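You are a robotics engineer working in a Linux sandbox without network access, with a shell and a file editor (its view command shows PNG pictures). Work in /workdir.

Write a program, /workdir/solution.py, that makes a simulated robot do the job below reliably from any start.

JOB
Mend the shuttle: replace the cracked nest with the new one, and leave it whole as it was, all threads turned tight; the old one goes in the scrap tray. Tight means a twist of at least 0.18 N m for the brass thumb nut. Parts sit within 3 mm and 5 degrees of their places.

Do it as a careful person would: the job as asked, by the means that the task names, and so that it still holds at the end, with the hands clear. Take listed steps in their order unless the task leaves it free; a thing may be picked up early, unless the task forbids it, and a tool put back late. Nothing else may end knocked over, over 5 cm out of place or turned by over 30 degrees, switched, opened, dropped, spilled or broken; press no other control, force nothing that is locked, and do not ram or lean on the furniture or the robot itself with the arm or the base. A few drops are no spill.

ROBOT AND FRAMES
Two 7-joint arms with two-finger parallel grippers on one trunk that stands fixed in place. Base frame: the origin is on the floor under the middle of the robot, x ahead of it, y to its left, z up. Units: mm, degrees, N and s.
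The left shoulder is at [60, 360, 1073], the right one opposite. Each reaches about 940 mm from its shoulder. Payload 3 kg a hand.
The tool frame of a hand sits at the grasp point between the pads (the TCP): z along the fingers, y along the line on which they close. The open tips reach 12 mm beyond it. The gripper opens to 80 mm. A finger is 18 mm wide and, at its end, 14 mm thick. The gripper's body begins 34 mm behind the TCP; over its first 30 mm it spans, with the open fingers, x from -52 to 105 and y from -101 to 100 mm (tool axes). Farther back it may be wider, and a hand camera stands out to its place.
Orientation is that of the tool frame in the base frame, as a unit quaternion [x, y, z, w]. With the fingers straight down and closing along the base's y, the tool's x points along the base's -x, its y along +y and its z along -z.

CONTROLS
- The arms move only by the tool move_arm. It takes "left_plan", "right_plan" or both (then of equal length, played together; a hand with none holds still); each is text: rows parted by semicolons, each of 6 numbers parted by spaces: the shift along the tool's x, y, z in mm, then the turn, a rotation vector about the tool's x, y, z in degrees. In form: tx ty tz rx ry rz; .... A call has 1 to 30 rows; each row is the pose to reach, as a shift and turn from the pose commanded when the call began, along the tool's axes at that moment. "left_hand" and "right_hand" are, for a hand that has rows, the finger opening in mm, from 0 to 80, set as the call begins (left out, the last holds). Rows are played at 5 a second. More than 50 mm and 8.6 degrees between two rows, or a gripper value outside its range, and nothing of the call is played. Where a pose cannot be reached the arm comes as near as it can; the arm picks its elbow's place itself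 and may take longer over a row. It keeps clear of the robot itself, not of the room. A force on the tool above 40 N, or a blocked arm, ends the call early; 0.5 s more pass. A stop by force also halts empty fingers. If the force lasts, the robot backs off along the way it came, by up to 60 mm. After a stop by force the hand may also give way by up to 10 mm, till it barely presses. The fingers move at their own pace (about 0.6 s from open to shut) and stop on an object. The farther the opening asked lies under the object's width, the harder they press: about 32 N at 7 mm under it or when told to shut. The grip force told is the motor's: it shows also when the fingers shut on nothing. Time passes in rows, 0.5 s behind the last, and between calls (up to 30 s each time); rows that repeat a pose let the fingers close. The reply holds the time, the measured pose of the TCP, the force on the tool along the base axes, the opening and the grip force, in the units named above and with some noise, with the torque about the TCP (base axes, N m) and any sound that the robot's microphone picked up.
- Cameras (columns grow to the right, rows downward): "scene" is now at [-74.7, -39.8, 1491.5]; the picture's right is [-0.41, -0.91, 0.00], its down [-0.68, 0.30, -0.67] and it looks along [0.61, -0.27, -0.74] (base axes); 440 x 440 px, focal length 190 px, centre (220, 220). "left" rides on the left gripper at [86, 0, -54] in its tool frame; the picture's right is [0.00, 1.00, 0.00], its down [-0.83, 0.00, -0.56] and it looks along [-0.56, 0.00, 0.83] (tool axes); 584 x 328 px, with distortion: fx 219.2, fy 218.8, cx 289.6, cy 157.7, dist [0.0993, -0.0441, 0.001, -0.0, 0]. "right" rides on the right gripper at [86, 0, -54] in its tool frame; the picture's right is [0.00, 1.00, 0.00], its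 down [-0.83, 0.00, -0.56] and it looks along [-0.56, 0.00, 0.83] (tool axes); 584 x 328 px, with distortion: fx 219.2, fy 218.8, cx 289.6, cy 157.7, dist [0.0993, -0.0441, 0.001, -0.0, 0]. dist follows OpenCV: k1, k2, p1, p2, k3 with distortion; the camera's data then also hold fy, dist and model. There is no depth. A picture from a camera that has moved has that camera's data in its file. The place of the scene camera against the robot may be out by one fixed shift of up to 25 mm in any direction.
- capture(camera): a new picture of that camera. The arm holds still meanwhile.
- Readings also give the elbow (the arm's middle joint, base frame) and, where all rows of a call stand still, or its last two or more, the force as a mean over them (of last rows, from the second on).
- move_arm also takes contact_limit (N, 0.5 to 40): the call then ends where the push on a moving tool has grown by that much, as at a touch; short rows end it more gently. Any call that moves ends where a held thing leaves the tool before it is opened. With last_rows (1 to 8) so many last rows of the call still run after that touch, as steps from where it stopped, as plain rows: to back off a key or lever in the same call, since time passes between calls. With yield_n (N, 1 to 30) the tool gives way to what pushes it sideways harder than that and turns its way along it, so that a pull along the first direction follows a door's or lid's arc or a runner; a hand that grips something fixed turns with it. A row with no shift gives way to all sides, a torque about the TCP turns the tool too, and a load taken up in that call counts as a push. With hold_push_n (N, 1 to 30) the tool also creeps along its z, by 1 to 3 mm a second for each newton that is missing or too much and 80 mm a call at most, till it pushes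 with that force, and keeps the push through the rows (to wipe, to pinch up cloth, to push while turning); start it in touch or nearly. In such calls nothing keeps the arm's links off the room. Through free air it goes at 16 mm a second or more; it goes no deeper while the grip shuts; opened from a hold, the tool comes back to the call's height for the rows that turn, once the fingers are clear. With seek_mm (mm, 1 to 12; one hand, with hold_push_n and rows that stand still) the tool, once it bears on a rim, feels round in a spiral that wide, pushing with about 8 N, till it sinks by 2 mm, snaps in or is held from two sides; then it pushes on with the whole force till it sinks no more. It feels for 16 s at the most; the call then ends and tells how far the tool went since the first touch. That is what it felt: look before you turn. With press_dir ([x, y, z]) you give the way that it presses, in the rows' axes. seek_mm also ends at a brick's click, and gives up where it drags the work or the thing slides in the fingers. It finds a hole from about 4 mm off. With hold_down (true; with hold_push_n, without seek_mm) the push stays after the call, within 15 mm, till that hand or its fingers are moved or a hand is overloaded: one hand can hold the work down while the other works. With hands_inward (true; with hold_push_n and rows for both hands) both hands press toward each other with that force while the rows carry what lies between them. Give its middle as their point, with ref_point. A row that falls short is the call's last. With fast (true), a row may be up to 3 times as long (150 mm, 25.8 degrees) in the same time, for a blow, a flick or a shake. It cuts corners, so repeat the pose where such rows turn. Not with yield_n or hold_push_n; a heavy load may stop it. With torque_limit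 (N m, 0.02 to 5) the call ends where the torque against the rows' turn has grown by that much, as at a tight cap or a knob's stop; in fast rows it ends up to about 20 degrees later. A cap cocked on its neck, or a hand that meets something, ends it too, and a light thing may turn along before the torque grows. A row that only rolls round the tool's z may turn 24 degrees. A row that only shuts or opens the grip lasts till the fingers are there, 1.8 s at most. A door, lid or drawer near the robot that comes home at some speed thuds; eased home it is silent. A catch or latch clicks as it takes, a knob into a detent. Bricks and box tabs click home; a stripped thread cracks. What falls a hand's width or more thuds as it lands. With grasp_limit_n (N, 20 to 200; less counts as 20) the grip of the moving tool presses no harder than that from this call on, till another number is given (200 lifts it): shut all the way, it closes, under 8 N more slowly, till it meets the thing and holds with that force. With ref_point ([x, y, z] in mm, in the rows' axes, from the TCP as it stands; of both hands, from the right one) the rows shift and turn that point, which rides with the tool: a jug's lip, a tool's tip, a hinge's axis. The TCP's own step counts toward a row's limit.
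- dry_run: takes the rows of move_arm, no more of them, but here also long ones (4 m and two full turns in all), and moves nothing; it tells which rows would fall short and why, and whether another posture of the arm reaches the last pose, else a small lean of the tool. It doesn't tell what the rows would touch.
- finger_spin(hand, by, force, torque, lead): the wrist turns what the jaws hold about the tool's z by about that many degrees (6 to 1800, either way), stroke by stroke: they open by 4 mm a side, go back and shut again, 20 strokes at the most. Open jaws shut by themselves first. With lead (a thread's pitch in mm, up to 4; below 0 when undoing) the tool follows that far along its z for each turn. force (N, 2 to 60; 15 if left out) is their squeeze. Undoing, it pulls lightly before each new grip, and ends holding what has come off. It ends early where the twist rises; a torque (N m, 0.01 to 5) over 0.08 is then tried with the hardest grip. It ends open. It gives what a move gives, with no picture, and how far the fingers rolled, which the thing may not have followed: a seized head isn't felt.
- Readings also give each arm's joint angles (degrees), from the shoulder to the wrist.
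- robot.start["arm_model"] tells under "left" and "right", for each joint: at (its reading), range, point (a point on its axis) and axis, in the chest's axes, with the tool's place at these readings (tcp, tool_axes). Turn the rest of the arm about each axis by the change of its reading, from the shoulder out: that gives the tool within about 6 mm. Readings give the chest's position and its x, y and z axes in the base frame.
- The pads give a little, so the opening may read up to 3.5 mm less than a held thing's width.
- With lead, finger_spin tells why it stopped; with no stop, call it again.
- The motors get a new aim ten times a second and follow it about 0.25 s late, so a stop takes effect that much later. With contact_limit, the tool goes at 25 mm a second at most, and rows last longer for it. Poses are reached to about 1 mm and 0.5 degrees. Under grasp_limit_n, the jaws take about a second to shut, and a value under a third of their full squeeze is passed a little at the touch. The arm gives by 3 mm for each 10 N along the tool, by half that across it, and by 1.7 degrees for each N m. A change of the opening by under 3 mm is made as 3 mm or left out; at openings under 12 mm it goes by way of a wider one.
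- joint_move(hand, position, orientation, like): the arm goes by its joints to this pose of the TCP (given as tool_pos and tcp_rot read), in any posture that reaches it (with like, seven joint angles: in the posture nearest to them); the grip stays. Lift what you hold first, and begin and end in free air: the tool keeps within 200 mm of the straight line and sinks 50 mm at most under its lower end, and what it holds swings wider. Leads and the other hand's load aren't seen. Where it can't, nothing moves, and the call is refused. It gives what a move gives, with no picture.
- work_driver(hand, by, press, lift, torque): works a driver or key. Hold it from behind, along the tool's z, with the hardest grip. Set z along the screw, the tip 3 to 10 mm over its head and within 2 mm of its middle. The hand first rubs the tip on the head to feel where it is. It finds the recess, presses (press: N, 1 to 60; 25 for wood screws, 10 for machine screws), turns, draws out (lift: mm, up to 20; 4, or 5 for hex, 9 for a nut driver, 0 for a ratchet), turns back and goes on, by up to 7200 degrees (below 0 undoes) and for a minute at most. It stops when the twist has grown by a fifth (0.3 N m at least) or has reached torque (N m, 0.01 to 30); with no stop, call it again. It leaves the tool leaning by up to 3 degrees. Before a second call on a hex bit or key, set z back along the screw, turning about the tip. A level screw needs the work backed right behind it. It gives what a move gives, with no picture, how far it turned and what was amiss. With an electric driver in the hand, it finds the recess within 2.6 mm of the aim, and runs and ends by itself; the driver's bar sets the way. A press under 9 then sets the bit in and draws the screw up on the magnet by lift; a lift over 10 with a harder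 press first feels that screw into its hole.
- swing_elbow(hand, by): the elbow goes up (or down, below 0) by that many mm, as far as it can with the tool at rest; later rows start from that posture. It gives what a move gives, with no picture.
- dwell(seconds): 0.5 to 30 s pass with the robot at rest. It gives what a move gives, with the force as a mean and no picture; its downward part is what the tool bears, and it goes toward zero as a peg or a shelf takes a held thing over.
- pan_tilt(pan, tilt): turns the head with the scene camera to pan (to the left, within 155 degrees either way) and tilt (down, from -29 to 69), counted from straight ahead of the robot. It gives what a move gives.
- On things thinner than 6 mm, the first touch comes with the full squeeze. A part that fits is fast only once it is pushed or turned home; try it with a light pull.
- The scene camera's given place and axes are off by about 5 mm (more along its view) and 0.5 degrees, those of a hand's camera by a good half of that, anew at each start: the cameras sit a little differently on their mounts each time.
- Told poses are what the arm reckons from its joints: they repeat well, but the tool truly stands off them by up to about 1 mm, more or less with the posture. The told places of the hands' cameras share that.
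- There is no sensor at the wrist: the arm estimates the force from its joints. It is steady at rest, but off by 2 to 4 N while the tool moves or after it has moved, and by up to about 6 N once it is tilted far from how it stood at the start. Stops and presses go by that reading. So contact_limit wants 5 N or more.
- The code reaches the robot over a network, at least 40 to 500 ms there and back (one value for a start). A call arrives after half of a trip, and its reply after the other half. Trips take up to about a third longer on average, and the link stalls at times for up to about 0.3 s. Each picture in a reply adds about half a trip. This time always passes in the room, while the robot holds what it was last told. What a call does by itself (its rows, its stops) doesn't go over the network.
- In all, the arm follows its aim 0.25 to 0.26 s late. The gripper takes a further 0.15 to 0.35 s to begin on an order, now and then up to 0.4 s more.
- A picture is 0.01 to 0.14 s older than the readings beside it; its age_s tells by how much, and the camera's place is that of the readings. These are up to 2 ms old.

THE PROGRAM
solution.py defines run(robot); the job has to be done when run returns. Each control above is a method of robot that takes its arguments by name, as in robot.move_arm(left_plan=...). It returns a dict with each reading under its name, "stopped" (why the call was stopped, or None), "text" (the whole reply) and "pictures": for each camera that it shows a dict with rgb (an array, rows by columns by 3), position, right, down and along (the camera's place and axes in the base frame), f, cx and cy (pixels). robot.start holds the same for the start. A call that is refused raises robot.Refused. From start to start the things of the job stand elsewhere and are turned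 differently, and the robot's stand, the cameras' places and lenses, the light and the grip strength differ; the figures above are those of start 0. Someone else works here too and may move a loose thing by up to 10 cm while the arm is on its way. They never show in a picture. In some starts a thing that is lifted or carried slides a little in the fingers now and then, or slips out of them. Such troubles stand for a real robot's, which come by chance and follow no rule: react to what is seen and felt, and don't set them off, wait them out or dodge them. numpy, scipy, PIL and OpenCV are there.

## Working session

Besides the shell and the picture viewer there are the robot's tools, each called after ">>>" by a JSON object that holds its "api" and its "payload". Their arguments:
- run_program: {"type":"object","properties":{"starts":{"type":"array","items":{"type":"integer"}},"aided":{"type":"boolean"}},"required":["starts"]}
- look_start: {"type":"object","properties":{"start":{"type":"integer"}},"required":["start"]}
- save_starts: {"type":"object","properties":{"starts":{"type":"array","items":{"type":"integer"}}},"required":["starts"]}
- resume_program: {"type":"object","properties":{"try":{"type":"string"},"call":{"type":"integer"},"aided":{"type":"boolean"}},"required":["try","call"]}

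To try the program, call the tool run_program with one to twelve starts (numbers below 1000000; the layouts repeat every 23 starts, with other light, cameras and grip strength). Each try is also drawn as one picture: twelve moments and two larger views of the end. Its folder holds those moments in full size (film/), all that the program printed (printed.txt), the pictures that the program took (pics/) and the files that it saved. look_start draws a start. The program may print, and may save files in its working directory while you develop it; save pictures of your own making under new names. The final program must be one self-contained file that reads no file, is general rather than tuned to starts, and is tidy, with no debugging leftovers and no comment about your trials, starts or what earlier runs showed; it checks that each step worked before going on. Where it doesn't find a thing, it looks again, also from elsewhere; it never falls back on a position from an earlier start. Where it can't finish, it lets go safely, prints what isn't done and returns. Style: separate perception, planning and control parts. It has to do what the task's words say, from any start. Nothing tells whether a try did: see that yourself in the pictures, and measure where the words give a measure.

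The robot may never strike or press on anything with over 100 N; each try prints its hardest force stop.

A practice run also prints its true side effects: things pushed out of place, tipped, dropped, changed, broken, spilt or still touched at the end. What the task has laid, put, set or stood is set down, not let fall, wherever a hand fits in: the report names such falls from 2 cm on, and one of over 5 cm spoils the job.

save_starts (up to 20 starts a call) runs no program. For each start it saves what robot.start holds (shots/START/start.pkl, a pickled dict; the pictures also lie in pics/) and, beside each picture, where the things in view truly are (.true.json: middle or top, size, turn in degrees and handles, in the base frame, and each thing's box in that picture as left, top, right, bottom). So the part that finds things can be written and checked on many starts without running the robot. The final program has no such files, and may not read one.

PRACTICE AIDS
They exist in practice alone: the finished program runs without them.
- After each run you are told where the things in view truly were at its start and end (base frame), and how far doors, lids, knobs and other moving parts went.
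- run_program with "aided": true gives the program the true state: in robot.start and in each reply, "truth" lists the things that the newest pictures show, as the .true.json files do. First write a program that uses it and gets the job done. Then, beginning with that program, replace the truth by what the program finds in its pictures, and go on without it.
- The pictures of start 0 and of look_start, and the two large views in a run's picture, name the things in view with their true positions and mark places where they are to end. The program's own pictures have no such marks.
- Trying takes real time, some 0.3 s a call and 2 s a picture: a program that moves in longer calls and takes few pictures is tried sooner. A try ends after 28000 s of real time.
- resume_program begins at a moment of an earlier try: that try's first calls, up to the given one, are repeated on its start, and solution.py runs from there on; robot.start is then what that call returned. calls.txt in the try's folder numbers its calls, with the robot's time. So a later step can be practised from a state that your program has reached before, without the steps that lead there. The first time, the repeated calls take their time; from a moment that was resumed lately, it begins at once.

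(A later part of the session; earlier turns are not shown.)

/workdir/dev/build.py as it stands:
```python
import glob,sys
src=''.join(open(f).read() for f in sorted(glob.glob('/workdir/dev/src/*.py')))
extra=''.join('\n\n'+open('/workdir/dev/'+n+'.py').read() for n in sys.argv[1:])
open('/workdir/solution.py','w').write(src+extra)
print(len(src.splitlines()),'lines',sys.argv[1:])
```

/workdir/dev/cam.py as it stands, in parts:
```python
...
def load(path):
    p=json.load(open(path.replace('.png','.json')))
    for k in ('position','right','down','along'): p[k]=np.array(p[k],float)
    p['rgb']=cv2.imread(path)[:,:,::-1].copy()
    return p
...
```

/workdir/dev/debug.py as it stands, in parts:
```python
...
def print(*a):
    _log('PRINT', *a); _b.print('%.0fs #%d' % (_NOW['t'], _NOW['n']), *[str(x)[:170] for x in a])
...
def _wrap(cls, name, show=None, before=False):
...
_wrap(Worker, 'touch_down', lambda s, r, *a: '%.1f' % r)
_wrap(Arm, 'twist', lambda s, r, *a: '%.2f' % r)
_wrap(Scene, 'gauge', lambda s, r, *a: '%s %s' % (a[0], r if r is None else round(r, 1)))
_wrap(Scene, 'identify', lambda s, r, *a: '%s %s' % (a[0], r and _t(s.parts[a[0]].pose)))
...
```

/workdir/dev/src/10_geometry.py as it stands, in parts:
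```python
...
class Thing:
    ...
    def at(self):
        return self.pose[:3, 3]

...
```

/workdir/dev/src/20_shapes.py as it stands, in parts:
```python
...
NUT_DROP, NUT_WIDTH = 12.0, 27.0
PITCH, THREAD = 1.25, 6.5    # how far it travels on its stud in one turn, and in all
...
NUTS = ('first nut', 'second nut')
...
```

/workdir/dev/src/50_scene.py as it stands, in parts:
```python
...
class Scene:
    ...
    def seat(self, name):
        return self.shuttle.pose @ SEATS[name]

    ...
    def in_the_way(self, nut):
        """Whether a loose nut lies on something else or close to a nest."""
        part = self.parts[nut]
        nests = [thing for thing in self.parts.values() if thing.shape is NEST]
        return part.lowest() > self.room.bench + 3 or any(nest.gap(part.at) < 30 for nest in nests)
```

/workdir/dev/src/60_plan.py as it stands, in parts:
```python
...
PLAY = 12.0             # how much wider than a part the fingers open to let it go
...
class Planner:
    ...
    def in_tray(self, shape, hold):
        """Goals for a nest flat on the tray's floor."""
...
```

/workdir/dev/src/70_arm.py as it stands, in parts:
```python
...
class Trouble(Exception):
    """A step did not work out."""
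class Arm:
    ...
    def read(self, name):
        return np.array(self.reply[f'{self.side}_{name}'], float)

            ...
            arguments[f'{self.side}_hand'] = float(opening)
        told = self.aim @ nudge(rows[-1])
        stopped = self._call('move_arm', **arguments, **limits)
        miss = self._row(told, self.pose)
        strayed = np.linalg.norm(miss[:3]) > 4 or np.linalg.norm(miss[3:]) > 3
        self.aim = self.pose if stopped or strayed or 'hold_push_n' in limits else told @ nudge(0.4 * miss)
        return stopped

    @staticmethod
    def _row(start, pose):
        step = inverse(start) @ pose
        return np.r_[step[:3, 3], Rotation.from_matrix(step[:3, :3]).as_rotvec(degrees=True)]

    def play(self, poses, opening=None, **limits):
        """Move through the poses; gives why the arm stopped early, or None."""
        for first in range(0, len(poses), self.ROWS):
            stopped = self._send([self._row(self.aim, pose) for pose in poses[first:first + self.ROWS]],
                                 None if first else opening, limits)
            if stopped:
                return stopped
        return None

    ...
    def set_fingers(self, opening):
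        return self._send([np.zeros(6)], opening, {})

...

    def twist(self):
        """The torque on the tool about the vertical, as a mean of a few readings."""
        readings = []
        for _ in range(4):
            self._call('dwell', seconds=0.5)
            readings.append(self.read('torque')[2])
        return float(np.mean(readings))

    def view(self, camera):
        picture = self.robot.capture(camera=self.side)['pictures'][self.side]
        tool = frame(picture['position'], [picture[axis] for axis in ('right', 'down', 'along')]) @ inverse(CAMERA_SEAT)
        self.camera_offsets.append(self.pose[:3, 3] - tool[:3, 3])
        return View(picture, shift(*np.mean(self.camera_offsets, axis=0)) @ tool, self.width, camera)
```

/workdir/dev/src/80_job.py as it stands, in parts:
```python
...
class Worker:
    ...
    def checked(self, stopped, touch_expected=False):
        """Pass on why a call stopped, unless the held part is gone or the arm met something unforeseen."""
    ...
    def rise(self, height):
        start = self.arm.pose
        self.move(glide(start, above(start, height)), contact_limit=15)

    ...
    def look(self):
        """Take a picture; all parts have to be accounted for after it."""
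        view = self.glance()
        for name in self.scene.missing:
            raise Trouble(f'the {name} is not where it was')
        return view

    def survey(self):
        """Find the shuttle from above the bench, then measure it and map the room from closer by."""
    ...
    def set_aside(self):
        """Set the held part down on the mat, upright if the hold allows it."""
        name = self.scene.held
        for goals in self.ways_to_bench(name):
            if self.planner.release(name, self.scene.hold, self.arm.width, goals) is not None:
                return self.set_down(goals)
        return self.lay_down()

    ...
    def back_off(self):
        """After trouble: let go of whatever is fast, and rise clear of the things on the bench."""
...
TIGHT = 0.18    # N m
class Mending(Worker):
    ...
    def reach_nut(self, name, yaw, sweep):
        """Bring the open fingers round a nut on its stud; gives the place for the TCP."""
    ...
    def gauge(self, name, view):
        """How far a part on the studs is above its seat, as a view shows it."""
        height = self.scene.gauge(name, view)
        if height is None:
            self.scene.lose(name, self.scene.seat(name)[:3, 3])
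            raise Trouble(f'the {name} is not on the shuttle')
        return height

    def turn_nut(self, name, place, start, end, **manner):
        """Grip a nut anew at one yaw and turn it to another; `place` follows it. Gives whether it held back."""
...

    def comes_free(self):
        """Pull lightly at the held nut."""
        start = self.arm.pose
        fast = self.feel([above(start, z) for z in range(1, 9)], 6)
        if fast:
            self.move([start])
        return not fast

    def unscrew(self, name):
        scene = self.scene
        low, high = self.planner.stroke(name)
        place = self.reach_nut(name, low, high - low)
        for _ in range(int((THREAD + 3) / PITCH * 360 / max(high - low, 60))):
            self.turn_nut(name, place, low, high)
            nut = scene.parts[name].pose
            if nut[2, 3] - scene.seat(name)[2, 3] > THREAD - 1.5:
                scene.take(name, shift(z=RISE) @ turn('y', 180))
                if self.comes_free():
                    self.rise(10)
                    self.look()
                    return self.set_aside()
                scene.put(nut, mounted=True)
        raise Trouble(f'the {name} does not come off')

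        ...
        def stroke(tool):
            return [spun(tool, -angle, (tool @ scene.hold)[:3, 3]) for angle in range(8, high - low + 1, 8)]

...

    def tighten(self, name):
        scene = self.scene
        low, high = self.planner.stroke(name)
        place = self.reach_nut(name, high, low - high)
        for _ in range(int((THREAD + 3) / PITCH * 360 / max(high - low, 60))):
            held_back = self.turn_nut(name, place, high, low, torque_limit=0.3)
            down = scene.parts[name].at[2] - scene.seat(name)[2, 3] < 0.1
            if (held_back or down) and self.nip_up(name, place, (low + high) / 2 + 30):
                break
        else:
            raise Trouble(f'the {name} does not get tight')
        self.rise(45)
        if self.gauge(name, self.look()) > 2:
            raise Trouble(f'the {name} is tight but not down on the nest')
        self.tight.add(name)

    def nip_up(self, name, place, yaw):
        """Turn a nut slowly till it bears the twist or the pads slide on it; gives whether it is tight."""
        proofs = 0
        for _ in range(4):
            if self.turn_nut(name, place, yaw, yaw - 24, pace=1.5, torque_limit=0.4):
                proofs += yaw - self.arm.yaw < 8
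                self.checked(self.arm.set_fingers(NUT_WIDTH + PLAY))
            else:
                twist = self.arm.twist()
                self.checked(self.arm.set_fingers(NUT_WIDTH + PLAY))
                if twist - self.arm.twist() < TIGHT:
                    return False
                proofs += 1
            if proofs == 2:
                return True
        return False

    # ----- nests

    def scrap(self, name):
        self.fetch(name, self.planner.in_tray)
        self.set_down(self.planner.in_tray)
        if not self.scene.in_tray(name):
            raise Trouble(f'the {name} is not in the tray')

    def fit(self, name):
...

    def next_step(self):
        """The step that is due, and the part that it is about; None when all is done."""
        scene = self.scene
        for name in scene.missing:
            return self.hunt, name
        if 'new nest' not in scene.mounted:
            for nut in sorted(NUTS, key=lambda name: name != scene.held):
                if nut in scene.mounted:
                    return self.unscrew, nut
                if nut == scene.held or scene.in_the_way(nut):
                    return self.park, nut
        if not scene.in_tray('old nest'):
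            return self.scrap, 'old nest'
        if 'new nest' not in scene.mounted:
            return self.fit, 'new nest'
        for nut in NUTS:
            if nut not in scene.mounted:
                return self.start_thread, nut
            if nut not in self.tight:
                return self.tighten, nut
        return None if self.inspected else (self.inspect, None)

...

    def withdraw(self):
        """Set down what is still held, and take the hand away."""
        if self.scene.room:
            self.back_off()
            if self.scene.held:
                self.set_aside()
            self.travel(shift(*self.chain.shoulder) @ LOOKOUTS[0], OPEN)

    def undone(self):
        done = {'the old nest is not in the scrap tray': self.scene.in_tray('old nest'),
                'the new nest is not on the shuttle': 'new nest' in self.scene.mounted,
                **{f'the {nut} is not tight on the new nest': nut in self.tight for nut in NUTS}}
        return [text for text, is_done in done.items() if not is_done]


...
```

```bash
cd /workdir && python - <<'EOF'
p='dev/src/80_job.py'; s=open(p).read()
a=s.index("    def tighten(self, name):"); b=s.index("    # ----- nests")
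s=s[:a]+'''    def tighten(self, name):
        scene = self.scene
        low, high = self.planner.stroke(name)
        place = self.reach_nut(name, high, low - high)
        for _ in range(self.strokes(high - low)):
            held_back = self.turn_nut(name, place, high, low, torque_limit=0.3)
            down = scene.parts[name].at[2] - scene.seat(name)[2, 3] < 0.1
            if (held_back or down) and self.nip_up(name, place, low, high):
                break
        else:
            raise Trouble(f'the {name} does not get tight')
        self.checked(self.arm.set_fingers(NUT_WIDTH + PLAY))
        self.rise(45)
        if self.gauge(name, self.look()) > 2:
            raise Trouble(f'the {name} is tight but not down on the nest')
        self.tight.add(name)

    def nip_up(self, name, place, low, high):
        """Turn a nut on till the pads slide on it, and try it slowly with the twist; gives whether it bore that twice."""
        start = min(high, (low + high) / 2 + 48)
        for _ in range(2):
            self.turn_nut(name, place, start, max(low, start - 96), torque_limit=3 * TIGHT)
            if not self.turn_nut(name, place, start, start - 12, pace=1.5, torque_limit=1.15 * TIGHT):
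                return False
        return True

'''+s[b:]
s=s.replace("for _ in range(int((THREAD + 3) / PITCH * 360 / max(high - low, 60))):\n            self.turn_nut(name, place, low, high)","for _ in range(self.strokes(high - low)):\n            self.turn_nut(name, place, low, high)")
s=s.replace('''    def comes_free(self):''','''    @staticmethod
    def strokes(sweep):
        """More strokes of this many degrees than the whole thread needs."""
        return int((THREAD + 3) / PITCH * 360 / max(sweep, 60))

    def comes_free(self):''')
a=s.index("    def next_step(self):"); b=s.index("    def withdraw(self):")
s=s[:a]+'''    def due_steps(self):
        """The steps that can be taken now, each with the part that it is about, the most pressing first."""
        scene = self.scene
        nuts = sorted((nut for nut in NUTS if nut not in scene.missing), key=lambda nut: nut != scene.held)
        yield from ((self.hunt, name) for name in scene.missing)
        if 'new nest' not in scene.mounted:
            for nut in nuts:
                if nut in scene.mounted:
                    yield self.unscrew, nut
                elif nut == scene.held or scene.in_the_way(nut):
                    yield self.park, nut
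            if scene.mounted & set(NUTS):
                return
        if not scene.in_tray('old nest') and not {'old nest', 'tray'} & set(scene.missing):
            yield self.scrap, 'old nest'
        if 'new nest' in scene.mounted:
            yield from ((self.tighten if nut in scene.mounted else self.start_thread, nut)
                        for nut in sorted(nuts, key=lambda nut: nut not in scene.mounted) if nut not in self.tight)
        elif 'old nest' not in scene.mounted and 'new nest' not in scene.missing:
            yield self.fit, 'new nest'
        if not self.inspected and not self.undone():
            yield self.inspect, None

    def work(self):
        self.survey()
        failures = collections.Counter()
        for _ in range(100):
            steps = [due for due in self.due_steps() if failures[due] < (2 if due[0] == self.hunt else 8)]
            if not steps:
                return
            step, name = steps[0]
            try:
                if self.scene.held and step != self.hunt and (self.scene.held != name or failures[step, name] % 2):
                    self.set_aside()
                step(name)
            except Trouble as trouble:
                print(f'Trouble: {trouble}')
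                failures[step, name] += 1
                with contextlib.suppress(Trouble):
                    self.back_off()

'''+s[b:]
open(p,'w').write(s)
p='dev/src/70_arm.py'; s=open(p).read()
a=s.index("    def twist(self):"); b=s.index("    def view(self, camera):")
s=s[:a]+s[b:]
open(p,'w').write(s)
p='dev/debug.py'; s=open(p).read()
s=s.replace("_wrap(Arm, 'twist', lambda s, r, *a: '%.2f' % r)\n","")
open(p,'w').write(s)
EOF
cat dev/src/00_head.py; sed -n 1,30p dev/src/10_geometry.py; cat dev/src/20_shapes.py
```

```text
"""Mends the shuttle: takes off the thumb nuts, scraps the cracked nest, fits the new one and tightens the nuts.

The right arm does the work and sees with its hand camera. Perception fits known
shapes to edges and colours and keeps a map of the scene; planning chooses grasps,
places and routes that are clear; control takes the steps and checks each of them.
"""

import collections
import functools
import itertools

import cv2
import numpy as np
from scipy import ndimage
from scipy.spatial import ConvexHull
from scipy.spatial.transform import Rotation


# =============================================================================
# Geometry (mm and degrees; poses of things are 4 x 4 matrices)
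# =============================================================================

LOWEST_YAW = -135.0


def turn(axis, degrees):
    """The pose that turns about the x, y or z axis."""
    i, j = {'x': (1, 2), 'y': (2, 0), 'z': (0, 1)}[axis]
    c, s = np.cos(np.radians(degrees)), np.sin(np.radians(degrees))
    pose = np.eye(4)
    pose[[i, i, j, j], [i, j, i, j]] = c, -s, s, c
    return pose


def shift(x=0.0, y=0.0, z=0.0):
    pose = np.eye(4)
    pose[:3, 3] = x, y, z


# =============================================================================
# What is known beforehand: the shapes of the hand and of the parts
# =============================================================================

# The hand, in the tool's frame. A finger's own y starts at its pad.
CAMERA_SEAT = shift(86.4, 0, -54.2) @ turn('y', -34.2) @ turn('z', 90)
FINGER = Shape([Solid.box((-9, 9), (-1, 14), (-6, 12)),
                Solid([(x, y, z) for x in (-10, 10) for y, z in ((6, -6), (15, -6), (14, -24), (25, -24))]),
                Solid.box((-11, 11), (8, 26), (-36, -22))])
FINGER_MARKS = Shape([Solid.box((-1, 1), (15, 17), (-36, -34))],
                     [[(8.9, 1.5, 9.5), (8.9, 12.5, 9.5)], [(8.9, 9.3, -5), (8.9, 9.3, 9)],
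                      [(8.9, 14.2, -5), (8.9, 14.2, 9)], [(7.5, 7.9, -5.9), (-7.5, 7.9, -5.9)],
                      [(-8.9, 1, -5.3), (-8.9, 6.5, -5.3)]], spacing=1.6)
PALM = Shape([Solid([(side * x, y, z) for side in (-1, 1) for y in (-101, 101)
                     for x, z in ((19, -34), (27, -55), (32, -125))]),
              Solid.box((-53, -25), (-18, 18), (-85, -44)),
              Solid([(x, y, z) for y in (-17, 17) for x, z in ((97, -46), (115, -70), (92, -87), (30, -97), (74, -60))]),
              Solid.drum(47, (-290, -105)),
              Solid.drum(24, (-160, -110), -50, -50)])
OPEN = 80.0

# Colours as ranges of hue and a least strength, with the blue mat as the reference.
MAT_CHROMA = np.array([-0.48, -0.30])
HUES = {'blue': (190, 235, 0.27), 'green': (130, 185, 0.22), 'olive': (80, 130, 0.12),
        'brass': (62, 115, 0.45), 'orange': (5, 75, 0.25)}
MAT_RIM = 14.0

# The thumb nut, from the middle of its head; the collar is below.
NUT = Shape([Solid.drum(13.5, (-5.6, 5.8)), Solid.drum(9.1, (-11.7, -5))],
            [ring(13.2, 6.1), ring(4.0, 5.7), ring(13.1, -5.7), ring(9.1, -11.7), ring(3.9, -11.7)])
NUT_DROP, NUT_WIDTH = 12.0, 27.0
PITCH, THREAD = 1.25, 6.5    # how far it travels on its stud in one turn, and in all

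# The nest, from its middle: two stud holes, and a pocket on top.
STUDS = (-38.0, 38.0)
NEST = Shape([Solid.box((-52, 52), (-20, 20), (-11.8, 11.8))],
             [oblong((-51.7, 51.7), (-19.9, 19.9), z) for z in (-11.8, 11.7)]
             + [[(x, y, -11), (x, y, 11)] for x in (-51.7, 51.7) for y in (-19.9, 19.9)]
             + [oblong((-12.9, 12.9), (-7.9, 7.9), 11.7)]
             + [ring(4.6, z, x, count=10) for x in STUDS for z in (-11.8, 11.7)])
NEST_DROP, NEST_WIDTH = 12.0, 40.0

# The tray, from the middle of its underside.
TRAY_FLOOR, TRAY_INSIDE = 4.0, np.array([77.0, 52.0])
TRAY = Shape([Solid.box((-75, 75), (-50, 50), (0, TRAY_FLOOR))]
             + [Solid([(x, side * y, z) for x in (-73, 73) for y, z in ((49, 1), (52, 1), (52, 40), (54.5, 40))])
                for side in (-1, 1)]
             + [Solid([(side * x, y, z) for y in (-48, 48) for x, z in ((74, 1), (77, 1), (77, 40), (79.5, 40))])
                for side in (-1, 1)],
             [[(-68, side * 54.3, 39.6), (68, side * 54.3, 39.6)] for side in (-1, 1)]
             + [[(side * 79.3, -43, 39.6), (side * 79.3, 43, 39.6)] for side in (-1, 1)])

# The shuttle, from the bench under the middle of its nest; x points to its end wall and handle.
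PLATE_TOP, STUD_TOP = 12.0, 45.0
SHUTTLE = Shape([Solid.box((-79, 100), (-51, 51), (0, PLATE_TOP - 0.2)),
                 Solid.box((100, 105), (-63, 63), (0, 58)),
                 Solid.box((104, 146), (-48, 48), (22, 36))]
                + [Solid.drum(4, (PLATE_TOP - 1, STUD_TOP), x) for x in STUDS],
                [[(100, 51.3, 12), (-79.3, 51.3, 12), (-79.3, -51.3, 12), (100, -51.3, 12)],
                 [(100, -62.9, 58), (100, 62.9, 58)]]
                + [ring(4.6, 13.6, x, y, 10) for x in (-68, 84) for y in (-40, 40)])
NEST_SEAT = shift(z=PLATE_TOP + NEST_DROP)
NUT_SEATS = [shift(x, 0, PLATE_TOP + 2 * NEST_DROP + NUT_DROP) for x in STUDS]

FLOORS = np.array([0, TRAY_FLOOR, PLATE_TOP, 2 * NEST_DROP, PLATE_TOP + 2 * NEST_DROP, STUD_TOP])


class Kind:
    """A kind of loose part: its shape and colour, the ways it can lie on a level top, and the yaws to try."""

    def __init__(self, shape, colour, rests, yaws, guesses=2):
        self.shape, self.colour, self.yaws, self.guesses = shape, colour, yaws, guesses
        self.rests = [shift(z=-Thing(shape, rest).lowest()) @ rest for rest in rests]


NEST_RESTS = [turn('x', tilt) for tilt in (0, 180, 90, -90)] + [turn('y', 90), turn('y', 90) @ turn('x', 180)]
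NUT_KIND = Kind(NUT, 'brass', [turn('x', tilt) for tilt in (0, 180, 90, 54)], range(0, 360, 30), 3)
NEW_KIND = Kind(NEST, 'green', NEST_RESTS, range(0, 180, 15))
OLD_KIND = Kind(NEST, 'olive', NEST_RESTS, range(0, 180, 15))
TRAY_KIND = Kind(TRAY, 'orange', [np.eye(4)], range(0, 180, 15), 6)
NUTS = ('first nut', 'second nut')
KINDS = {'tray': TRAY_KIND, 'old nest': OLD_KIND, 'new nest': NEW_KIND, **dict.fromkeys(NUTS, NUT_KIND)}
SEATS = {'old nest': NEST_SEAT, 'new nest': NEST_SEAT, **dict(zip(NUTS, NUT_SEATS))}
AS_FOUND = {name: Thing(KINDS[name].shape, SEATS[name]) for name in ('old nest', *NUTS)}


def fingers_at(opening, shape=FINGER):
    """Both fingers in the tool's frame."""
    return [Thing(shape, np.diag([1.0, side, 1.0, 1.0]) @ shift(y=opening / 2)) for side in (1, -1)]
```

```bash
cd /workdir && sed -i 's/^import collections$/import collections\nimport contextlib/' dev/src/00_head.py && python dev/build.py debug && ls runs/016_start0/pics | head -50 | tr '\n' ' ' && python - <<'EOF'
import glob,cv2,numpy as np
fs=sorted(glob.glob('/workdir/runs/016_start0/pics/*right.png'))
print(len(fs), [f.split('/')[-1][:3] for f in fs])
EOF
```

```text
1791 lines ['debug']
000_left.json 000_left.png 000_right.json 000_right.png 000_scene.json 000_scene.png 003_right.json 003_right.png 006_right.json 006_right.png 008_right.json 008_right.png 010_right.json 010_right.png 013_right.json 013_right.png 019_right.json 019_right.png 067_right.json 067_right.png 069_right.json 069_right.png 075_right.json 075_right.png 079_right.json 079_right.png 123_right.json 123_right.png 125_right.json 125_right.png 131_right.json 131_right.png 133_right.json 133_right.png 136_right.json 136_right.png 140_right.json 140_right.png 143_right.json 143_right.png 145_right.json 145_right.png 151_right.json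 151_right.png 154_right.json 154_right.png 157_right.json 157_right.png 161_right.json 161_right.png 37 ['000', '003', '006', '008', '010', '013', '019', '067', '069', '075', '079', '123', '125', '131', '133', '136', '140', '143', '145', '151', '154', '157', '161', '163', '172', '174', '177', '181', '183', '322', '324', '327', '330', '332', '378', '380', '382']
```

```bash
cd /workdir && python - <<'EOF'
import cv2,numpy as np
ims=[]
for n in ('133','154','161','172'):
    im=cv2.imread(f'/workdir/runs/016_start0/pics/{n}_right.png')
    ims.append(cv2.resize(im[20:300,150:440],None,fx=2.4,fy=2.4,interpolation=cv2.INTER_CUBIC))
cv2.imwrite('tmp/nests.png',np.vstack([np.hstack(ims[:2]),np.hstack(ims[2:])]))
EOF
```

```text
(no output)
```

View /workdir/tmp/nests.png

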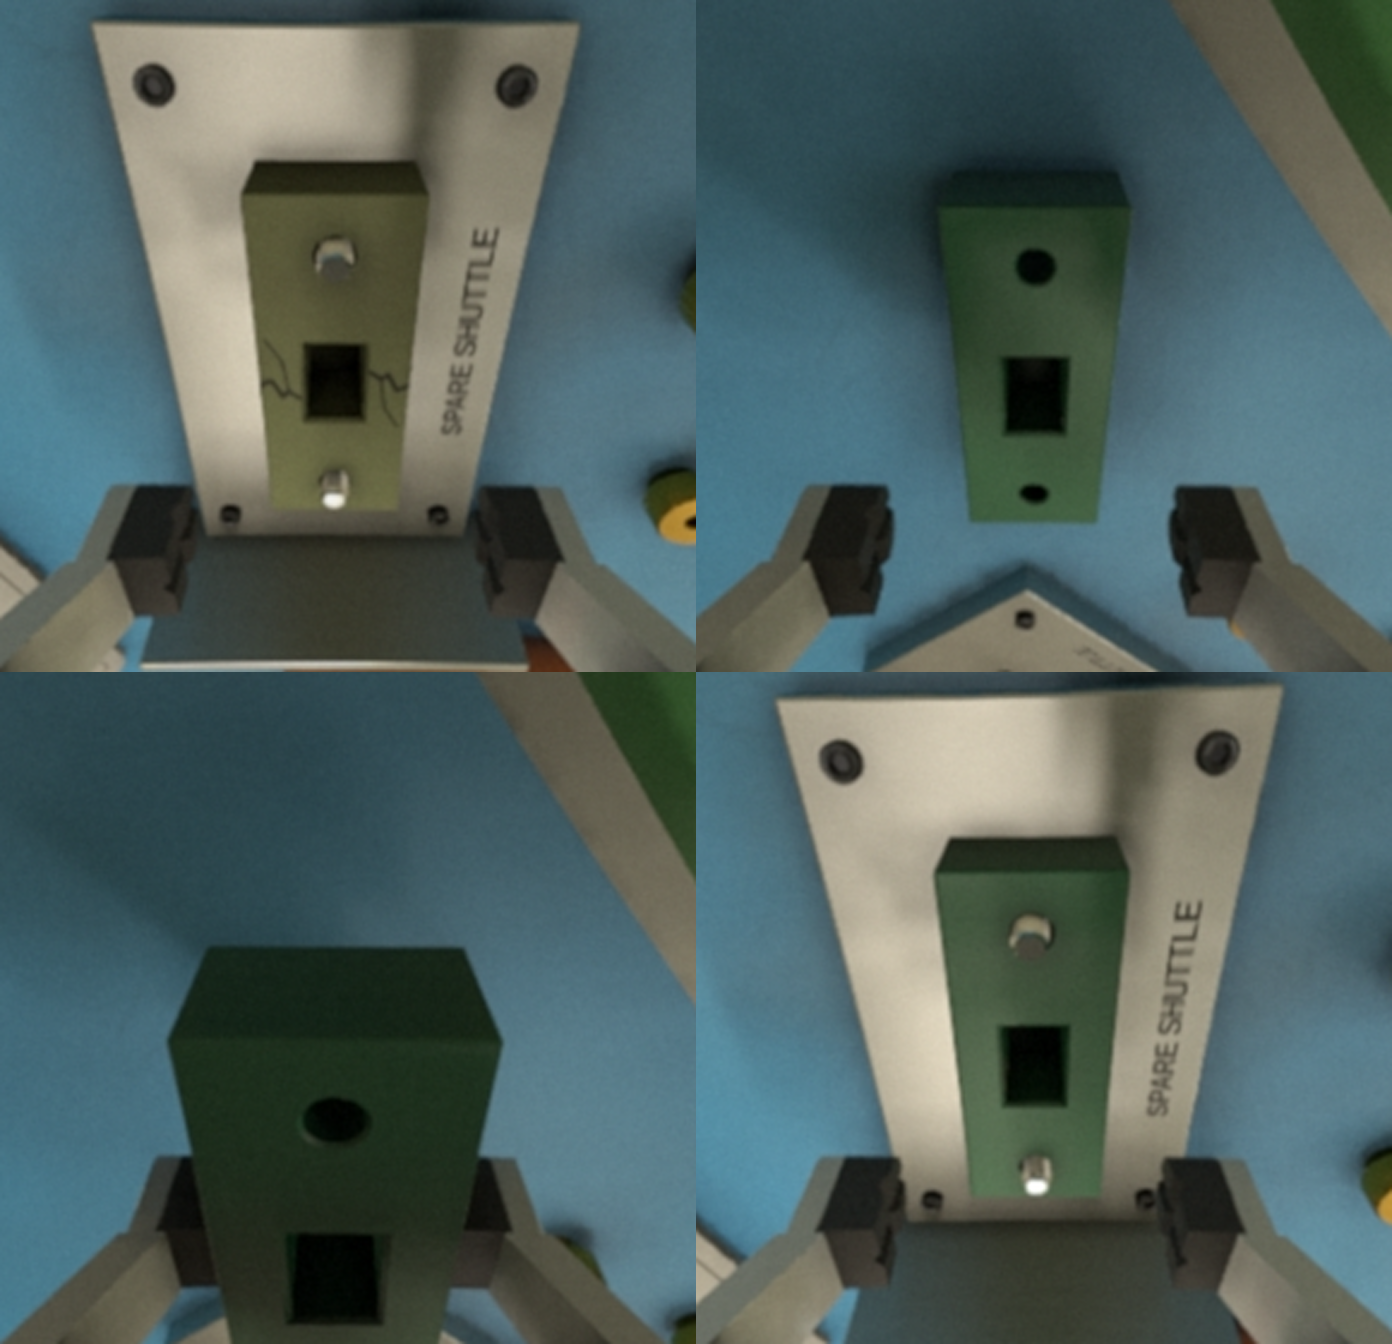

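>>> {"api": "run_program", "payload": {"starts": [4,9,15,11], "aided": true}}

```text
start 4: the program ran to its end; ended at 279 s after 130 calls; force stops 0; side effects: nest new is still touched; picture: runs/021_start4/film.png
truly, at the start (base frame, mm): new nest middle [864.0, -220.0, 732.0], turned -114.0 degrees; brass thumb nut middle [770.0, -257.0, 765.0], turned -90.0 degrees; brass thumb nut middle [770.0, -333.0, 765.0], turned -90.0 degrees; cracked nest middle [770.0, -295.0, 744.0], turned -90.0 degrees; scrap tray top [672.0, -58.0, 724.0], turned -81.0 degrees; white plug middle [605.0, 92.0, 726.0], turned 180.0 degrees; white plug middle [651.0, 92.0, 726.0], turned -180.0 degrees; white test lead middle [628.0, 209.0, 722.0]; scrap tray middle [672.0, -58.0, 740.0], turned -81.0 degrees
truly, at the end (base frame, mm): new nest middle [839.0, -257.0, 804.0], turned -82.0 degrees; brass thumb nut middle [638.0, -234.0, 729.0], turned 62.0 degrees; brass thumb nut middle [656.0, -324.0, 729.0], turned 94.0 degrees; cracked nest middle [672.0, -58.0, 736.0], turned -171.0 degrees; scrap tray top [672.0, -58.0, 724.0], turned -81.0 degrees; leaflet middle [1049.0, -284.0, 853.0], turned -85.0 degrees; scrap tray middle [672.0, -58.0, 740.0], turned -81.0 degrees; green plug middle [908.0, 33.0, 726.0], turned -90.0 degrees; green test lead middle [791.0, 56.0, 722.0]; green plug middle [908.0, 79.0, 726.0], turned -90.0 degrees; white test lead middle [628.0, 209.0, 722.0]; power lever middle [772.0, 207.0, 811.0], turned to -22.0 degrees (shut -22.0, open 22.0); white plug middle [605.0, 92.0, 726.0], turned 180.0 degrees; white plug middle [651.0, 92.0, 726.0], turned -180.0 degrees
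truly, parts that move: power lever turns from -22 (shut) to 22 (open) degrees: -22 at the start, -22 to -22 on the way, -22 at the end
bot_link.py", line 53, in _answer
Refused: row 1 steps farther than a row can; nothing moved

The above exception was the direct cause of the following exception:

Traceback (most recent call last):
  File "solution.py", line 1756, in work
    step(name)
    ~~~~^^^^^^
  File "solution.py", line 1825, in g
    t0 = _time.process_time(); r = f(self, *a, **k)
                                   ~^^^^^^^^^^^^^^^
  File "solution.py", line 1696, in fit
    self.fetch(name, self.planner.on_studs)
    ~~~~~~~~~~^^^^^^^^^^^^^^^^^^^^^^^^^^^^^
  File "solution.py", line 1449, in fetch
    self.set_aside()
    ~~~~~~~~~~~~~~^^
  File "solution.py", line 1825, in g
    t0 = _time.process_time(); r = f(self, *a, **k)
                                   ~^^^^^^^^^^^^^^^
  File "solution.py", line 1521, in set_aside
    return self.set_down(goals)
           ~~~~~~~~~~~~~^^^^^^^
  File "solution.py", line 1825, in g
    t0 = _time.process_time(); r = f(self, *a, **k)
                                   ~^^^^^^^^^^^^^^^
  File "solution.py", line 1509, in set_down
    tool = self.carry_over(goals, 48)
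  File "solution.py", line 1492, in carry_over
    self.travel(hover, then=then(tool))
    ~~~~~~~~~~~^^^^^^^^^^^^^^^^^^^^^^^^
  File "solution.py", line 1352, in travel
    self.move(path[1:] + [goal], opening)
    ~~~~~~~~~^^^^^^^^^^^^^^^^^^^^^^^^^^^^
  File "solution.py", line 1332, in move
    self.checked(self.arm.play(poses, opening, **limits))
                 ~~~~~~~~~~~~~^^^^^^^^^^^^^^^^^^^^^^^^^^
  File "solution.py", line 1270, in play
    stopped = self._send([self._row(self.aim, pose) for pose in poses[first:first + self.ROWS]],
  File "solution.py", line 1256, in _send
    stopped = self._call('move_arm', **arguments, **limits)
  File "solution.py", line 1247, in _call
    raise Trouble(f'{control} was refused: {refusal}') from refusal
<run_path>.Trouble: move_arm was refused: row 1 steps farther than a row can; nothing moved

During handling of the above exception, another exception occurred:

Traceback (most recent call last):
  File "solution.py", line 1877, in run
    try: _run(_Robot(robot))
         ~~~~^^^^^^^^^^^^^^^
  File "solution.py", line 1787, in run
    stage()
    ~~~~~^^
  File "solution.py", line 1760, in work
    with contextlib.suppress(Trouble):
         ^^^^^^^^^^
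NameError: name 'contextlib' is not defined. Did you forget to import 'contextlib'?

start 9: the program ran to its end; ended at 224 s after 100 calls; force stops 0; side effects: none; picture: runs/021_start9/film.png
truly, at the start (base frame, mm): new nest middle [694.0, -470.0, 732.0], turned 29.0 degrees; brass thumb nut middle [770.0, -207.0, 765.0], turned -90.0 degrees; brass thumb nut middle [770.0, -283.0, 765.0], turned -90.0 degrees; cracked nest middle [770.0, -245.0, 744.0], turned -90.0 degrees; scrap tray top [703.0, -32.0, 724.0], turned -70.0 degrees; white plug middle [605.0, 142.0, 726.0], turned 180.0 degrees; white plug middle [651.0, 142.0, 726.0], turned -180.0 degrees; scrap tray middle [703.0, -32.0, 740.0], turned -70.0 degrees; white test lead middle [628.0, 259.0, 722.0]; power lever middle [772.0, 257.0, 811.0], turned to -22.0 degrees (shut -22.0, open 22.0); green test lead middle [791.0, 106.0, 722.0]
truly, at the end (base frame, mm): new nest middle [694.0, -470.0, 732.0], turned 29.0 degrees; brass thumb nut middle [770.0, -207.0, 771.0], turned 92.0 degrees; brass thumb nut middle [656.0, -274.0, 729.0], turned 90.0 degrees; cracked nest middle [770.0, -245.0, 744.0], turned -90.0 degrees; scrap tray top [703.0, -32.0, 724.0], turned -70.0 degrees; scrap tray middle [703.0, -32.0, 740.0], turned -70.0 degrees; leaflet middle [1022.0, -214.0, 853.0], turned -79.0 degrees; green test lead middle [791.0, 106.0, 722.0]; green plug middle [908.0, 83.0, 726.0], turned -90.0 degrees; white test lead middle [628.0, 259.0, 722.0]; green plug middle [908.0, 129.0, 726.0], turned -90.0 degrees; white plug middle [651.0, 142.0, 726.0], turned -180.0 degrees; white plug middle [605.0, 142.0, 726.0], turned 180.0 degrees
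truly, parts that move: power lever turns from -22 (shut) to 22 (open) degrees: -22 at the start, -22 to -22 on the way, -22 at the end
224s #100 Trouble: the second nut slipped out of the fingers
Traceback (most recent call last):
  File "solution.py", line 1756, in work
    step(name)
    ~~~~^^^^^^
  File "solution.py", line 1825, in g
    t0 = _time.process_time(); r = f(self, *a, **k)
                                   ~^^^^^^^^^^^^^^^
  File "solution.py", line 1625, in unscrew
    self.rise(10)
    ~~~~~~~~~^^^^
  File "solution.py", line 1363, in rise
    self.move(glide(start, above(start, height)), contact_limit=15)
    ~~~~~~~~~^^^^^^^^^^^^^^^^^^^^^^^^^^^^^^^^^^^^^^^^^^^^^^^^^^^^^^
  File "solution.py", line 1332, in move
    self.checked(self.arm.play(poses, opening, **limits))
    ~~~~~~~~~~~~^^^^^^^^^^^^^^^^^^^^^^^^^^^^^^^^^^^^^^^^^
  File "solution.py", line 1326, in checked
    raise Trouble(f'the {name} slipped out of the fingers')
<run_path>.Trouble: the second nut slipped out of the fingers

During handling of the above exception, another exception occurred:

Traceback (most recent call last):
  File "solution.py", line 1877, in run
    try: _run(_Robot(robot))
         ~~~~^^^^^^^^^^^^^^^
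  File "solution.py", line 1787, in run
    stage()
    ~~~~~^^
  File "solution.py", line 1760, in work
    with contextlib.suppress(Trouble):
         ^^^^^^^^^^
NameError: name 'contextlib' is not defined. Did you forget to import 'contextlib'?

start 15: the program ran to its end; ended at 378 s after 199 calls; force stops 0; side effects: none; picture: runs/021_start15/film.png
truly, at the start (base frame, mm): new nest middle [878.0, -218.0, 732.0], turned 40.0 degrees; brass thumb nut middle [770.0, -207.0, 765.0], turned -90.0 degrees; brass thumb nut middle [770.0, -283.0, 765.0], turned -90.0 degrees; cracked nest middle [770.0, -245.0, 744.0], turned -90.0 degrees; scrap tray top [732.0, -29.0, 724.0], turned -52.0 degrees; white plug middle [605.0, 142.0, 726.0], turned 180.0 degrees; white plug middle [651.0, 142.0, 726.0], turned -180.0 degrees; white test lead middle [628.0, 259.0, 722.0]; scrap tray middle [732.0, -29.0, 740.0], turned -52.0 degrees; power lever middle [772.0, 257.0, 811.0], turned to -22.0 degrees (shut -22.0, open 22.0); green test lead middle [791.0, 106.0, 722.0]
truly, at the end (base frame, mm): new nest middle [770.0, -245.0, 744.0], turned 90.0 degrees; brass thumb nut middle [633.0, -104.0, 729.0], turned 30.0 degrees; brass thumb nut middle [770.0, -283.0, 765.0], turned 34.0 degrees; cracked nest middle [730.0, -30.0, 736.0], turned -142.0 degrees; scrap tray top [732.0, -29.0, 724.0], turned -52.0 degrees; scrap tray middle [732.0, -29.0, 740.0], turned -52.0 degrees; green test lead middle [791.0, 106.0, 722.0]; white plug middle [651.0, 142.0, 726.0], turned -180.0 degrees; white plug middle [605.0, 142.0, 726.0], turned 180.0 degrees; white test lead middle [628.0, 259.0, 722.0]; green plug middle [908.0, 83.0, 726.0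], turned -90.0 degrees; green plug middle [908.0, 129.0, 726.0], turned -90.0 degrees
truly, parts that move: power lever turns from -22 (shut) to 22 (open) degrees: -22 at the start, -22 to -22 on the way, -22 at the end
378s #199 Trouble: the second nut is not where it was
Traceback (most recent call last):
  File "solution.py", line 1756, in work
    step(name)
    ~~~~^^^^^^
  File "solution.py", line 1825, in g
    t0 = _time.process_time(); r = f(self, *a, **k)
                                   ~^^^^^^^^^^^^^^^
  File "solution.py", line 1643, in start_thread
    self.fetch(name, goals)
    ~~~~~~~~~~^^^^^^^^^^^^^
  File "solution.py", line 1446, in fetch
    self.pick_up(name, goals)
    ~~~~~~~~~~~~^^^^^^^^^^^^^
  File "solution.py", line 1825, in g
    t0 = _time.process_time(); r = f(self, *a, **k)
                                   ~^^^^^^^^^^^^^^^
  File "solution.py", line 1463, in pick_up
    self.look()
    ~~~~~~~~~^^
  File "solution.py", line 1385, in look
    raise Trouble(f'the {name} is not where it was')
<run_path>.Trouble: the second nut is not where it was

During handling of the above exception, another exception occurred:

Traceback (most recent call last):
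  File "solution.py", line 1877, in run
    try: _run(_Robot(robot))
         ~~~~^^^^^^^^^^^^^^^
  File "solution.py", line 1787, in run
    stage()
    ~~~~~^^
  File "solution.py", line 1760, in work
    with contextlib.suppress(Trouble):
         ^^^^^^^^^^
NameError: name 'contextlib' is not defined. Did you forget to import 'contextlib'?

start 11: the program ran to its end; ended at 587 s after 262 calls; force stops 0; side effects: none; picture: runs/021_start11/film.png
truly, at the start (base frame, mm): new nest middle [696.0, -390.0, 732.0], turned 49.0 degrees; brass thumb nut middle [770.0, -207.0, 765.0], turned -90.0 degrees; brass thumb nut middle [770.0, -283.0, 765.0], turned -90.0 degrees; cracked nest middle [770.0, -245.0, 744.0], turned -90.0 degrees; scrap tray top [796.0, -29.0, 724.0], turned -115.0 degrees; white plug middle [605.0, 142.0, 726.0], turned 180.0 degrees; white plug middle [651.0, 142.0, 726.0], turned -180.0 degrees; white test lead middle [628.0, 259.0, 722.0]; green test lead middle [791.0, 106.0, 722.0]; scrap tray middle [796.0, -29.0, 740.0], turned -115.0 degrees
truly, at the end (base frame, mm): new nest middle [770.0, -245.0, 744.0], turned 90.0 degrees; brass thumb nut middle [770.0, -207.0, 765.0], turned 22.0 degrees; brass thumb nut middle [770.0, -283.0, 765.0], turned 20.0 degrees; cracked nest middle [797.0, -30.0, 736.0], turned -25.0 degrees; scrap tray top [796.0, -29.0, 724.0], turned -115.0 degrees; scrap tray middle [796.0, -29.0, 740.0], turned -115.0 degrees; white test lead middle [628.0, 259.0, 722.0]; white plug middle [605.0, 142.0, 726.0], turned 180.0 degrees; power lever middle [772.0, 257.0, 811.0], turned to -22.0 degrees (shut -22.0, open 22.0); white plug middle [651.0, 142.0, 726.0], turned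 -180.0 degrees; green test lead middle [791.0, 106.0, 722.0]
truly, parts that move: power lever turns from -22 (shut) to 22 (open) degrees: -22 at the start, -22 to -22 on the way, -22 at the end
587s #262 The shuttle is mended.
```

```bash
cd /workdir && sed -i 's/^import collections$/import collections\nimport contextlib/' dev/src/10_geometry.py && sed -n 32,110p dev/src/10_geometry.py && grep -n -A14 "FIT new" runs/021_start4/log.txt | cut -c1-220; grep -B8 REFUSED runs/021_start4/log.txt | cut -c1-220
```

```text
    return pose


def nudge(change):
    """The pose of a shift (first three numbers) and a rotation vector (last three)."""
    pose = shift(*change[:3])
    pose[:3, :3] = cv2.Rodrigues(np.radians(np.asarray(change[3:6], float)))[0]
    return pose


def inverse(pose):
    back = np.eye(4)
    back[:3, :3] = pose[:3, :3].T
    back[:3, 3] = -pose[:3, :3].T @ pose[:3, 3]
    return back


def carry(pose, points):
    return np.asarray(points, float) @ pose[:3, :3].T + pose[:3, 3]


def heading(vector):
    return np.degrees(np.arctan2(vector[1], vector[0]))


def tilt_of(pose):
    """The angle between a thing's own z axis and the vertical."""
    return np.degrees(np.arccos(np.clip(pose[2, 2], -1, 1)))


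def ring(radius, z, x=0.0, y=0.0, count=24):
    a = np.linspace(0, 2 * np.pi, count + 1)
    return np.c_[x + radius * np.cos(a), y + radius * np.sin(a), np.full(count + 1, float(z))]


def oblong(xs, ys, z):
    return np.array([(xs[i], ys[j], z) for i, j in ((0, 0), (1, 0), (1, 1), (0, 1), (0, 0))], float)


def tool_pose(at, yaw=0.0, lean=0.0, roll=0.0):
    """The tool pointing down, turned about the vertical, then about its own y and x."""
    return shift(*at) @ turn('z', yaw) @ turn('y', 180 + lean) @ turn('x', roll)


def tool_angles(pose):
    """Yaw, lean and roll of a tool pose; the yaw counts through the range of the wrist without a jump."""
    yaw = (heading(-pose[:, 0]) - LOWEST_YAW) % 360 + LOWEST_YAW
    return np.array([yaw, np.degrees(np.arcsin(pose[2, 0].clip(-1, 1))), heading(-pose[2, 2:0:-1])])


def angle_between(a, b):
    return np.degrees(np.arccos(np.clip((np.trace(a[:3, :3].T @ b[:3, :3]) - 1) / 2, -1, 1)))


def distance(a, b):
    return np.linalg.norm(a[:3, 3] - b[:3, 3])


def above(pose, height):
    return shift(z=height) @ pose


def spun(pose, degrees, axis):
    """The pose turned about the vertical through a point."""
    return shift(*axis) @ turn('z', degrees) @ shift(*-axis) @ pose


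def frame(at, axes):
    """The pose with its origin and its x, y and z axes as given."""
    pose = shift(*at)
    pose[:3, :3] = Rotation.from_matrix(np.transpose(axes)).as_matrix()
    return pose


def glide(start, end, step=45.0, swing=8.0):
    """Evenly spaced tool poses from the start (left out) to the end."""
    a, b = (np.r_[pose[:3, 3], tool_angles(pose)] for pose in (start, end))
    count = int(np.ceil(max(np.linalg.norm(b[:3] - a[:3]) / step, np.abs(b - a)[3:].sum() / swing, 1)))
    return [tool_pose(c[:3], *c[3:]) for c in np.linspace(a, b, count + 1)[1:]]
140: 250.1 #118 FIT new nest
141- 250.1 #118 PICK_UP new nest
142- 250.1 #118    . grasp None (2.6s)
143- 250.1 #118    . grasp new nest [ 859.2 -230.6  747.3] [-114.2   40.    -0. ] off [-0.4  0.  19.2] op 50 (2.2s)
144- 260.5 #119    move_ plan=20 hand=50.0 -> [ 850.  -222.4  802.1] [-108.4   37.7    0.4] w 48.8 g 0.1 F [0.2, 0.6, 0.8] Tz 0.04 j3,4 [6.5, 64.6] ey -347.0 
145- 261.7 #120    move_ plan=2 -> [ 859.  -230.9  801.6] [-114.6   40.1    0.3] w 48.8 g 0.1 F [1.2, 0.4, 0.7] Tz 0.17 j3,4 [7.6, 65.9] ey -349.9 
146- 261.7 #121    . observe orange 0.99, green 0.85 ERR tray [-2.2  2.   0.5] ERR second nut [-0.2  1.4  0.2] (0.1s)
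147- 261.7 #121    . grasp None (1.4s)
148- 261.7 #121    . grasp new nest [ 858.9 -230.6  747.3] [-114.   40.   -0.] off [-0.4  0.  19.2] op 50 (1.7s)
149- 266.4 #122    move_ plan=1 hand=50.0 -> [ 859.1 -230.8  802.9] [-114.1   40.     0.3] w 48.8 g 0.0 F [-0.1, 0.3, -0.6] Tz 0.07 j3,4 [7.6, 65.6] ey -351.1 
150- 269.4 #123    move_ plan=2 contact_limit=8 -> [ 859.  -230.5  746.8] [-114.1   40.     0.3] w 48.8 g 0.0 F [-1.2, 0.0, 0.2] Tz 0.14 j3,4 [8.2, 59.4] ey -349.1 
151- 269.4 #124    . observe green 0.82 ERR tray [-2.2  2.   0.5] (0.1s)
152- 272.0 #125    move_ plan=2 hand=0.0 -> [ 859.  -230.7  747. ] [-114.1   40.     0.3] w 39.6 g 34.0 F [-0.8, 0.3, 0.3] Tz 0.15 j3,4 [8.2, 59.5] ey -349.1 
153- 275.0 #126    move_ plan=2 contact_limit=15 -> [ 859.1 -230.8  801.6] [-114.    39.9    0.3] w 39.6 g 34.1 F [1.0, -0.1, -2.8] Tz 0.14 j3,4 [7.7, 65.4] ey -351.0 
154- 275.0 #127    . in_hand 0.88 [ 0.2  0.  19. ] axis [ 36.4  -0.  -44.2] (0.0s)
 272.0 #125    move_ plan=2 hand=0.0 -> [ 859.  -230.7  747. ] [-114.1   40.     0.3] w 39.6 g 34.0 F [-0.8, 0.3, 0.3] Tz 0.15 j3,4 [8.2, 59.5] ey -349.1 
 275.0 #126    move_ plan=2 contact_limit=15 -> [ 859.1 -230.8  801.6] [-114.    39.9    0.3] w 39.6 g 34.1 F [1.0, -0.1, -2.8] Tz 0.14 j3,4 [7.7, 65.4] ey -351.0 
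 275.0 #127    . in_hand 0.88 [ 0.2  0.  19. ] axis [ 36.4  -0.  -44.2] (0.0s)
 275.0 #127    . observe orange 0.99 ERR tray [-2.   1.8  0.5] ERR second nut [-0.2  1.4  0.2] (0.1s)
 275.0 #127 SET_ASIDE
 275.0 #127 SET_DOWN
 276.8 #128    move_ plan=1 -> [ 859.1 -230.8  819.7] [-114.    40.     0.1] w 39.6 g 34.0 F [-0.9, -0.2, -0.5] Tz 0.09 j3,4 [7.5, 67.0] ey -351.1 
 278.9 #129    move_ plan=20 -> [ 841.  -269.1  819.1] [-82.2  39.8   0.5] w 39.6 g 34.2 F [1.0, -0.2, -1.4] Tz 0.25 j3,4 [8.7, 26.7] ey -374.0 right hand out of reach, approached as far as the arm can: row 5 (row 5: the
 278.9 #129 REFUSED move_arm row 1 steps farther than a row can; nothing moved
```

```bash
cd /workdir && grep -n "#129" runs/021_start4/log.txt | cut -c1-420; tail -3 runs/021_start4/calls.txt | cut -c1-1500; python - <<'EOF'
import pickle
d=pickle.load(open('/workdir/runs/021_start4/shots.pkl','rb'))
print(d['start']['arm_model']['right']['range'])
EOF
```

```text
159: 278.9 #129    move_ plan=20 -> [ 841.  -269.1  819.1] [-82.2  39.8   0.5] w 39.6 g 34.2 F [1.0, -0.2, -1.4] Tz 0.25 j3,4 [8.7, 26.7] ey -374.0 right hand out of reach, approached as far as the arm can: row 5 (row 5: the arm is stretched; short by 9.0 mm and 7.0 degrees)
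160: 278.9 #129 REFUSED move_arm row 1 steps farther than a row can; nothing moved
161: 278.9 #129 PRINT Trouble: move_arm was refused: row 1 steps farther than a row can; nothing moved
162: 278.9 #129 Traceback (most recent call last):
127 275.3 s capture
128 276.8 s move_arm
129 278.9 s move_arm
[[-164.0, 164.0], [-99.0, 99.0], [-164.0, 164.0], [6.0, 174.0], [-164.0, 164.0], [-33.0, 179.0], [-209.0, 119.0]]
```

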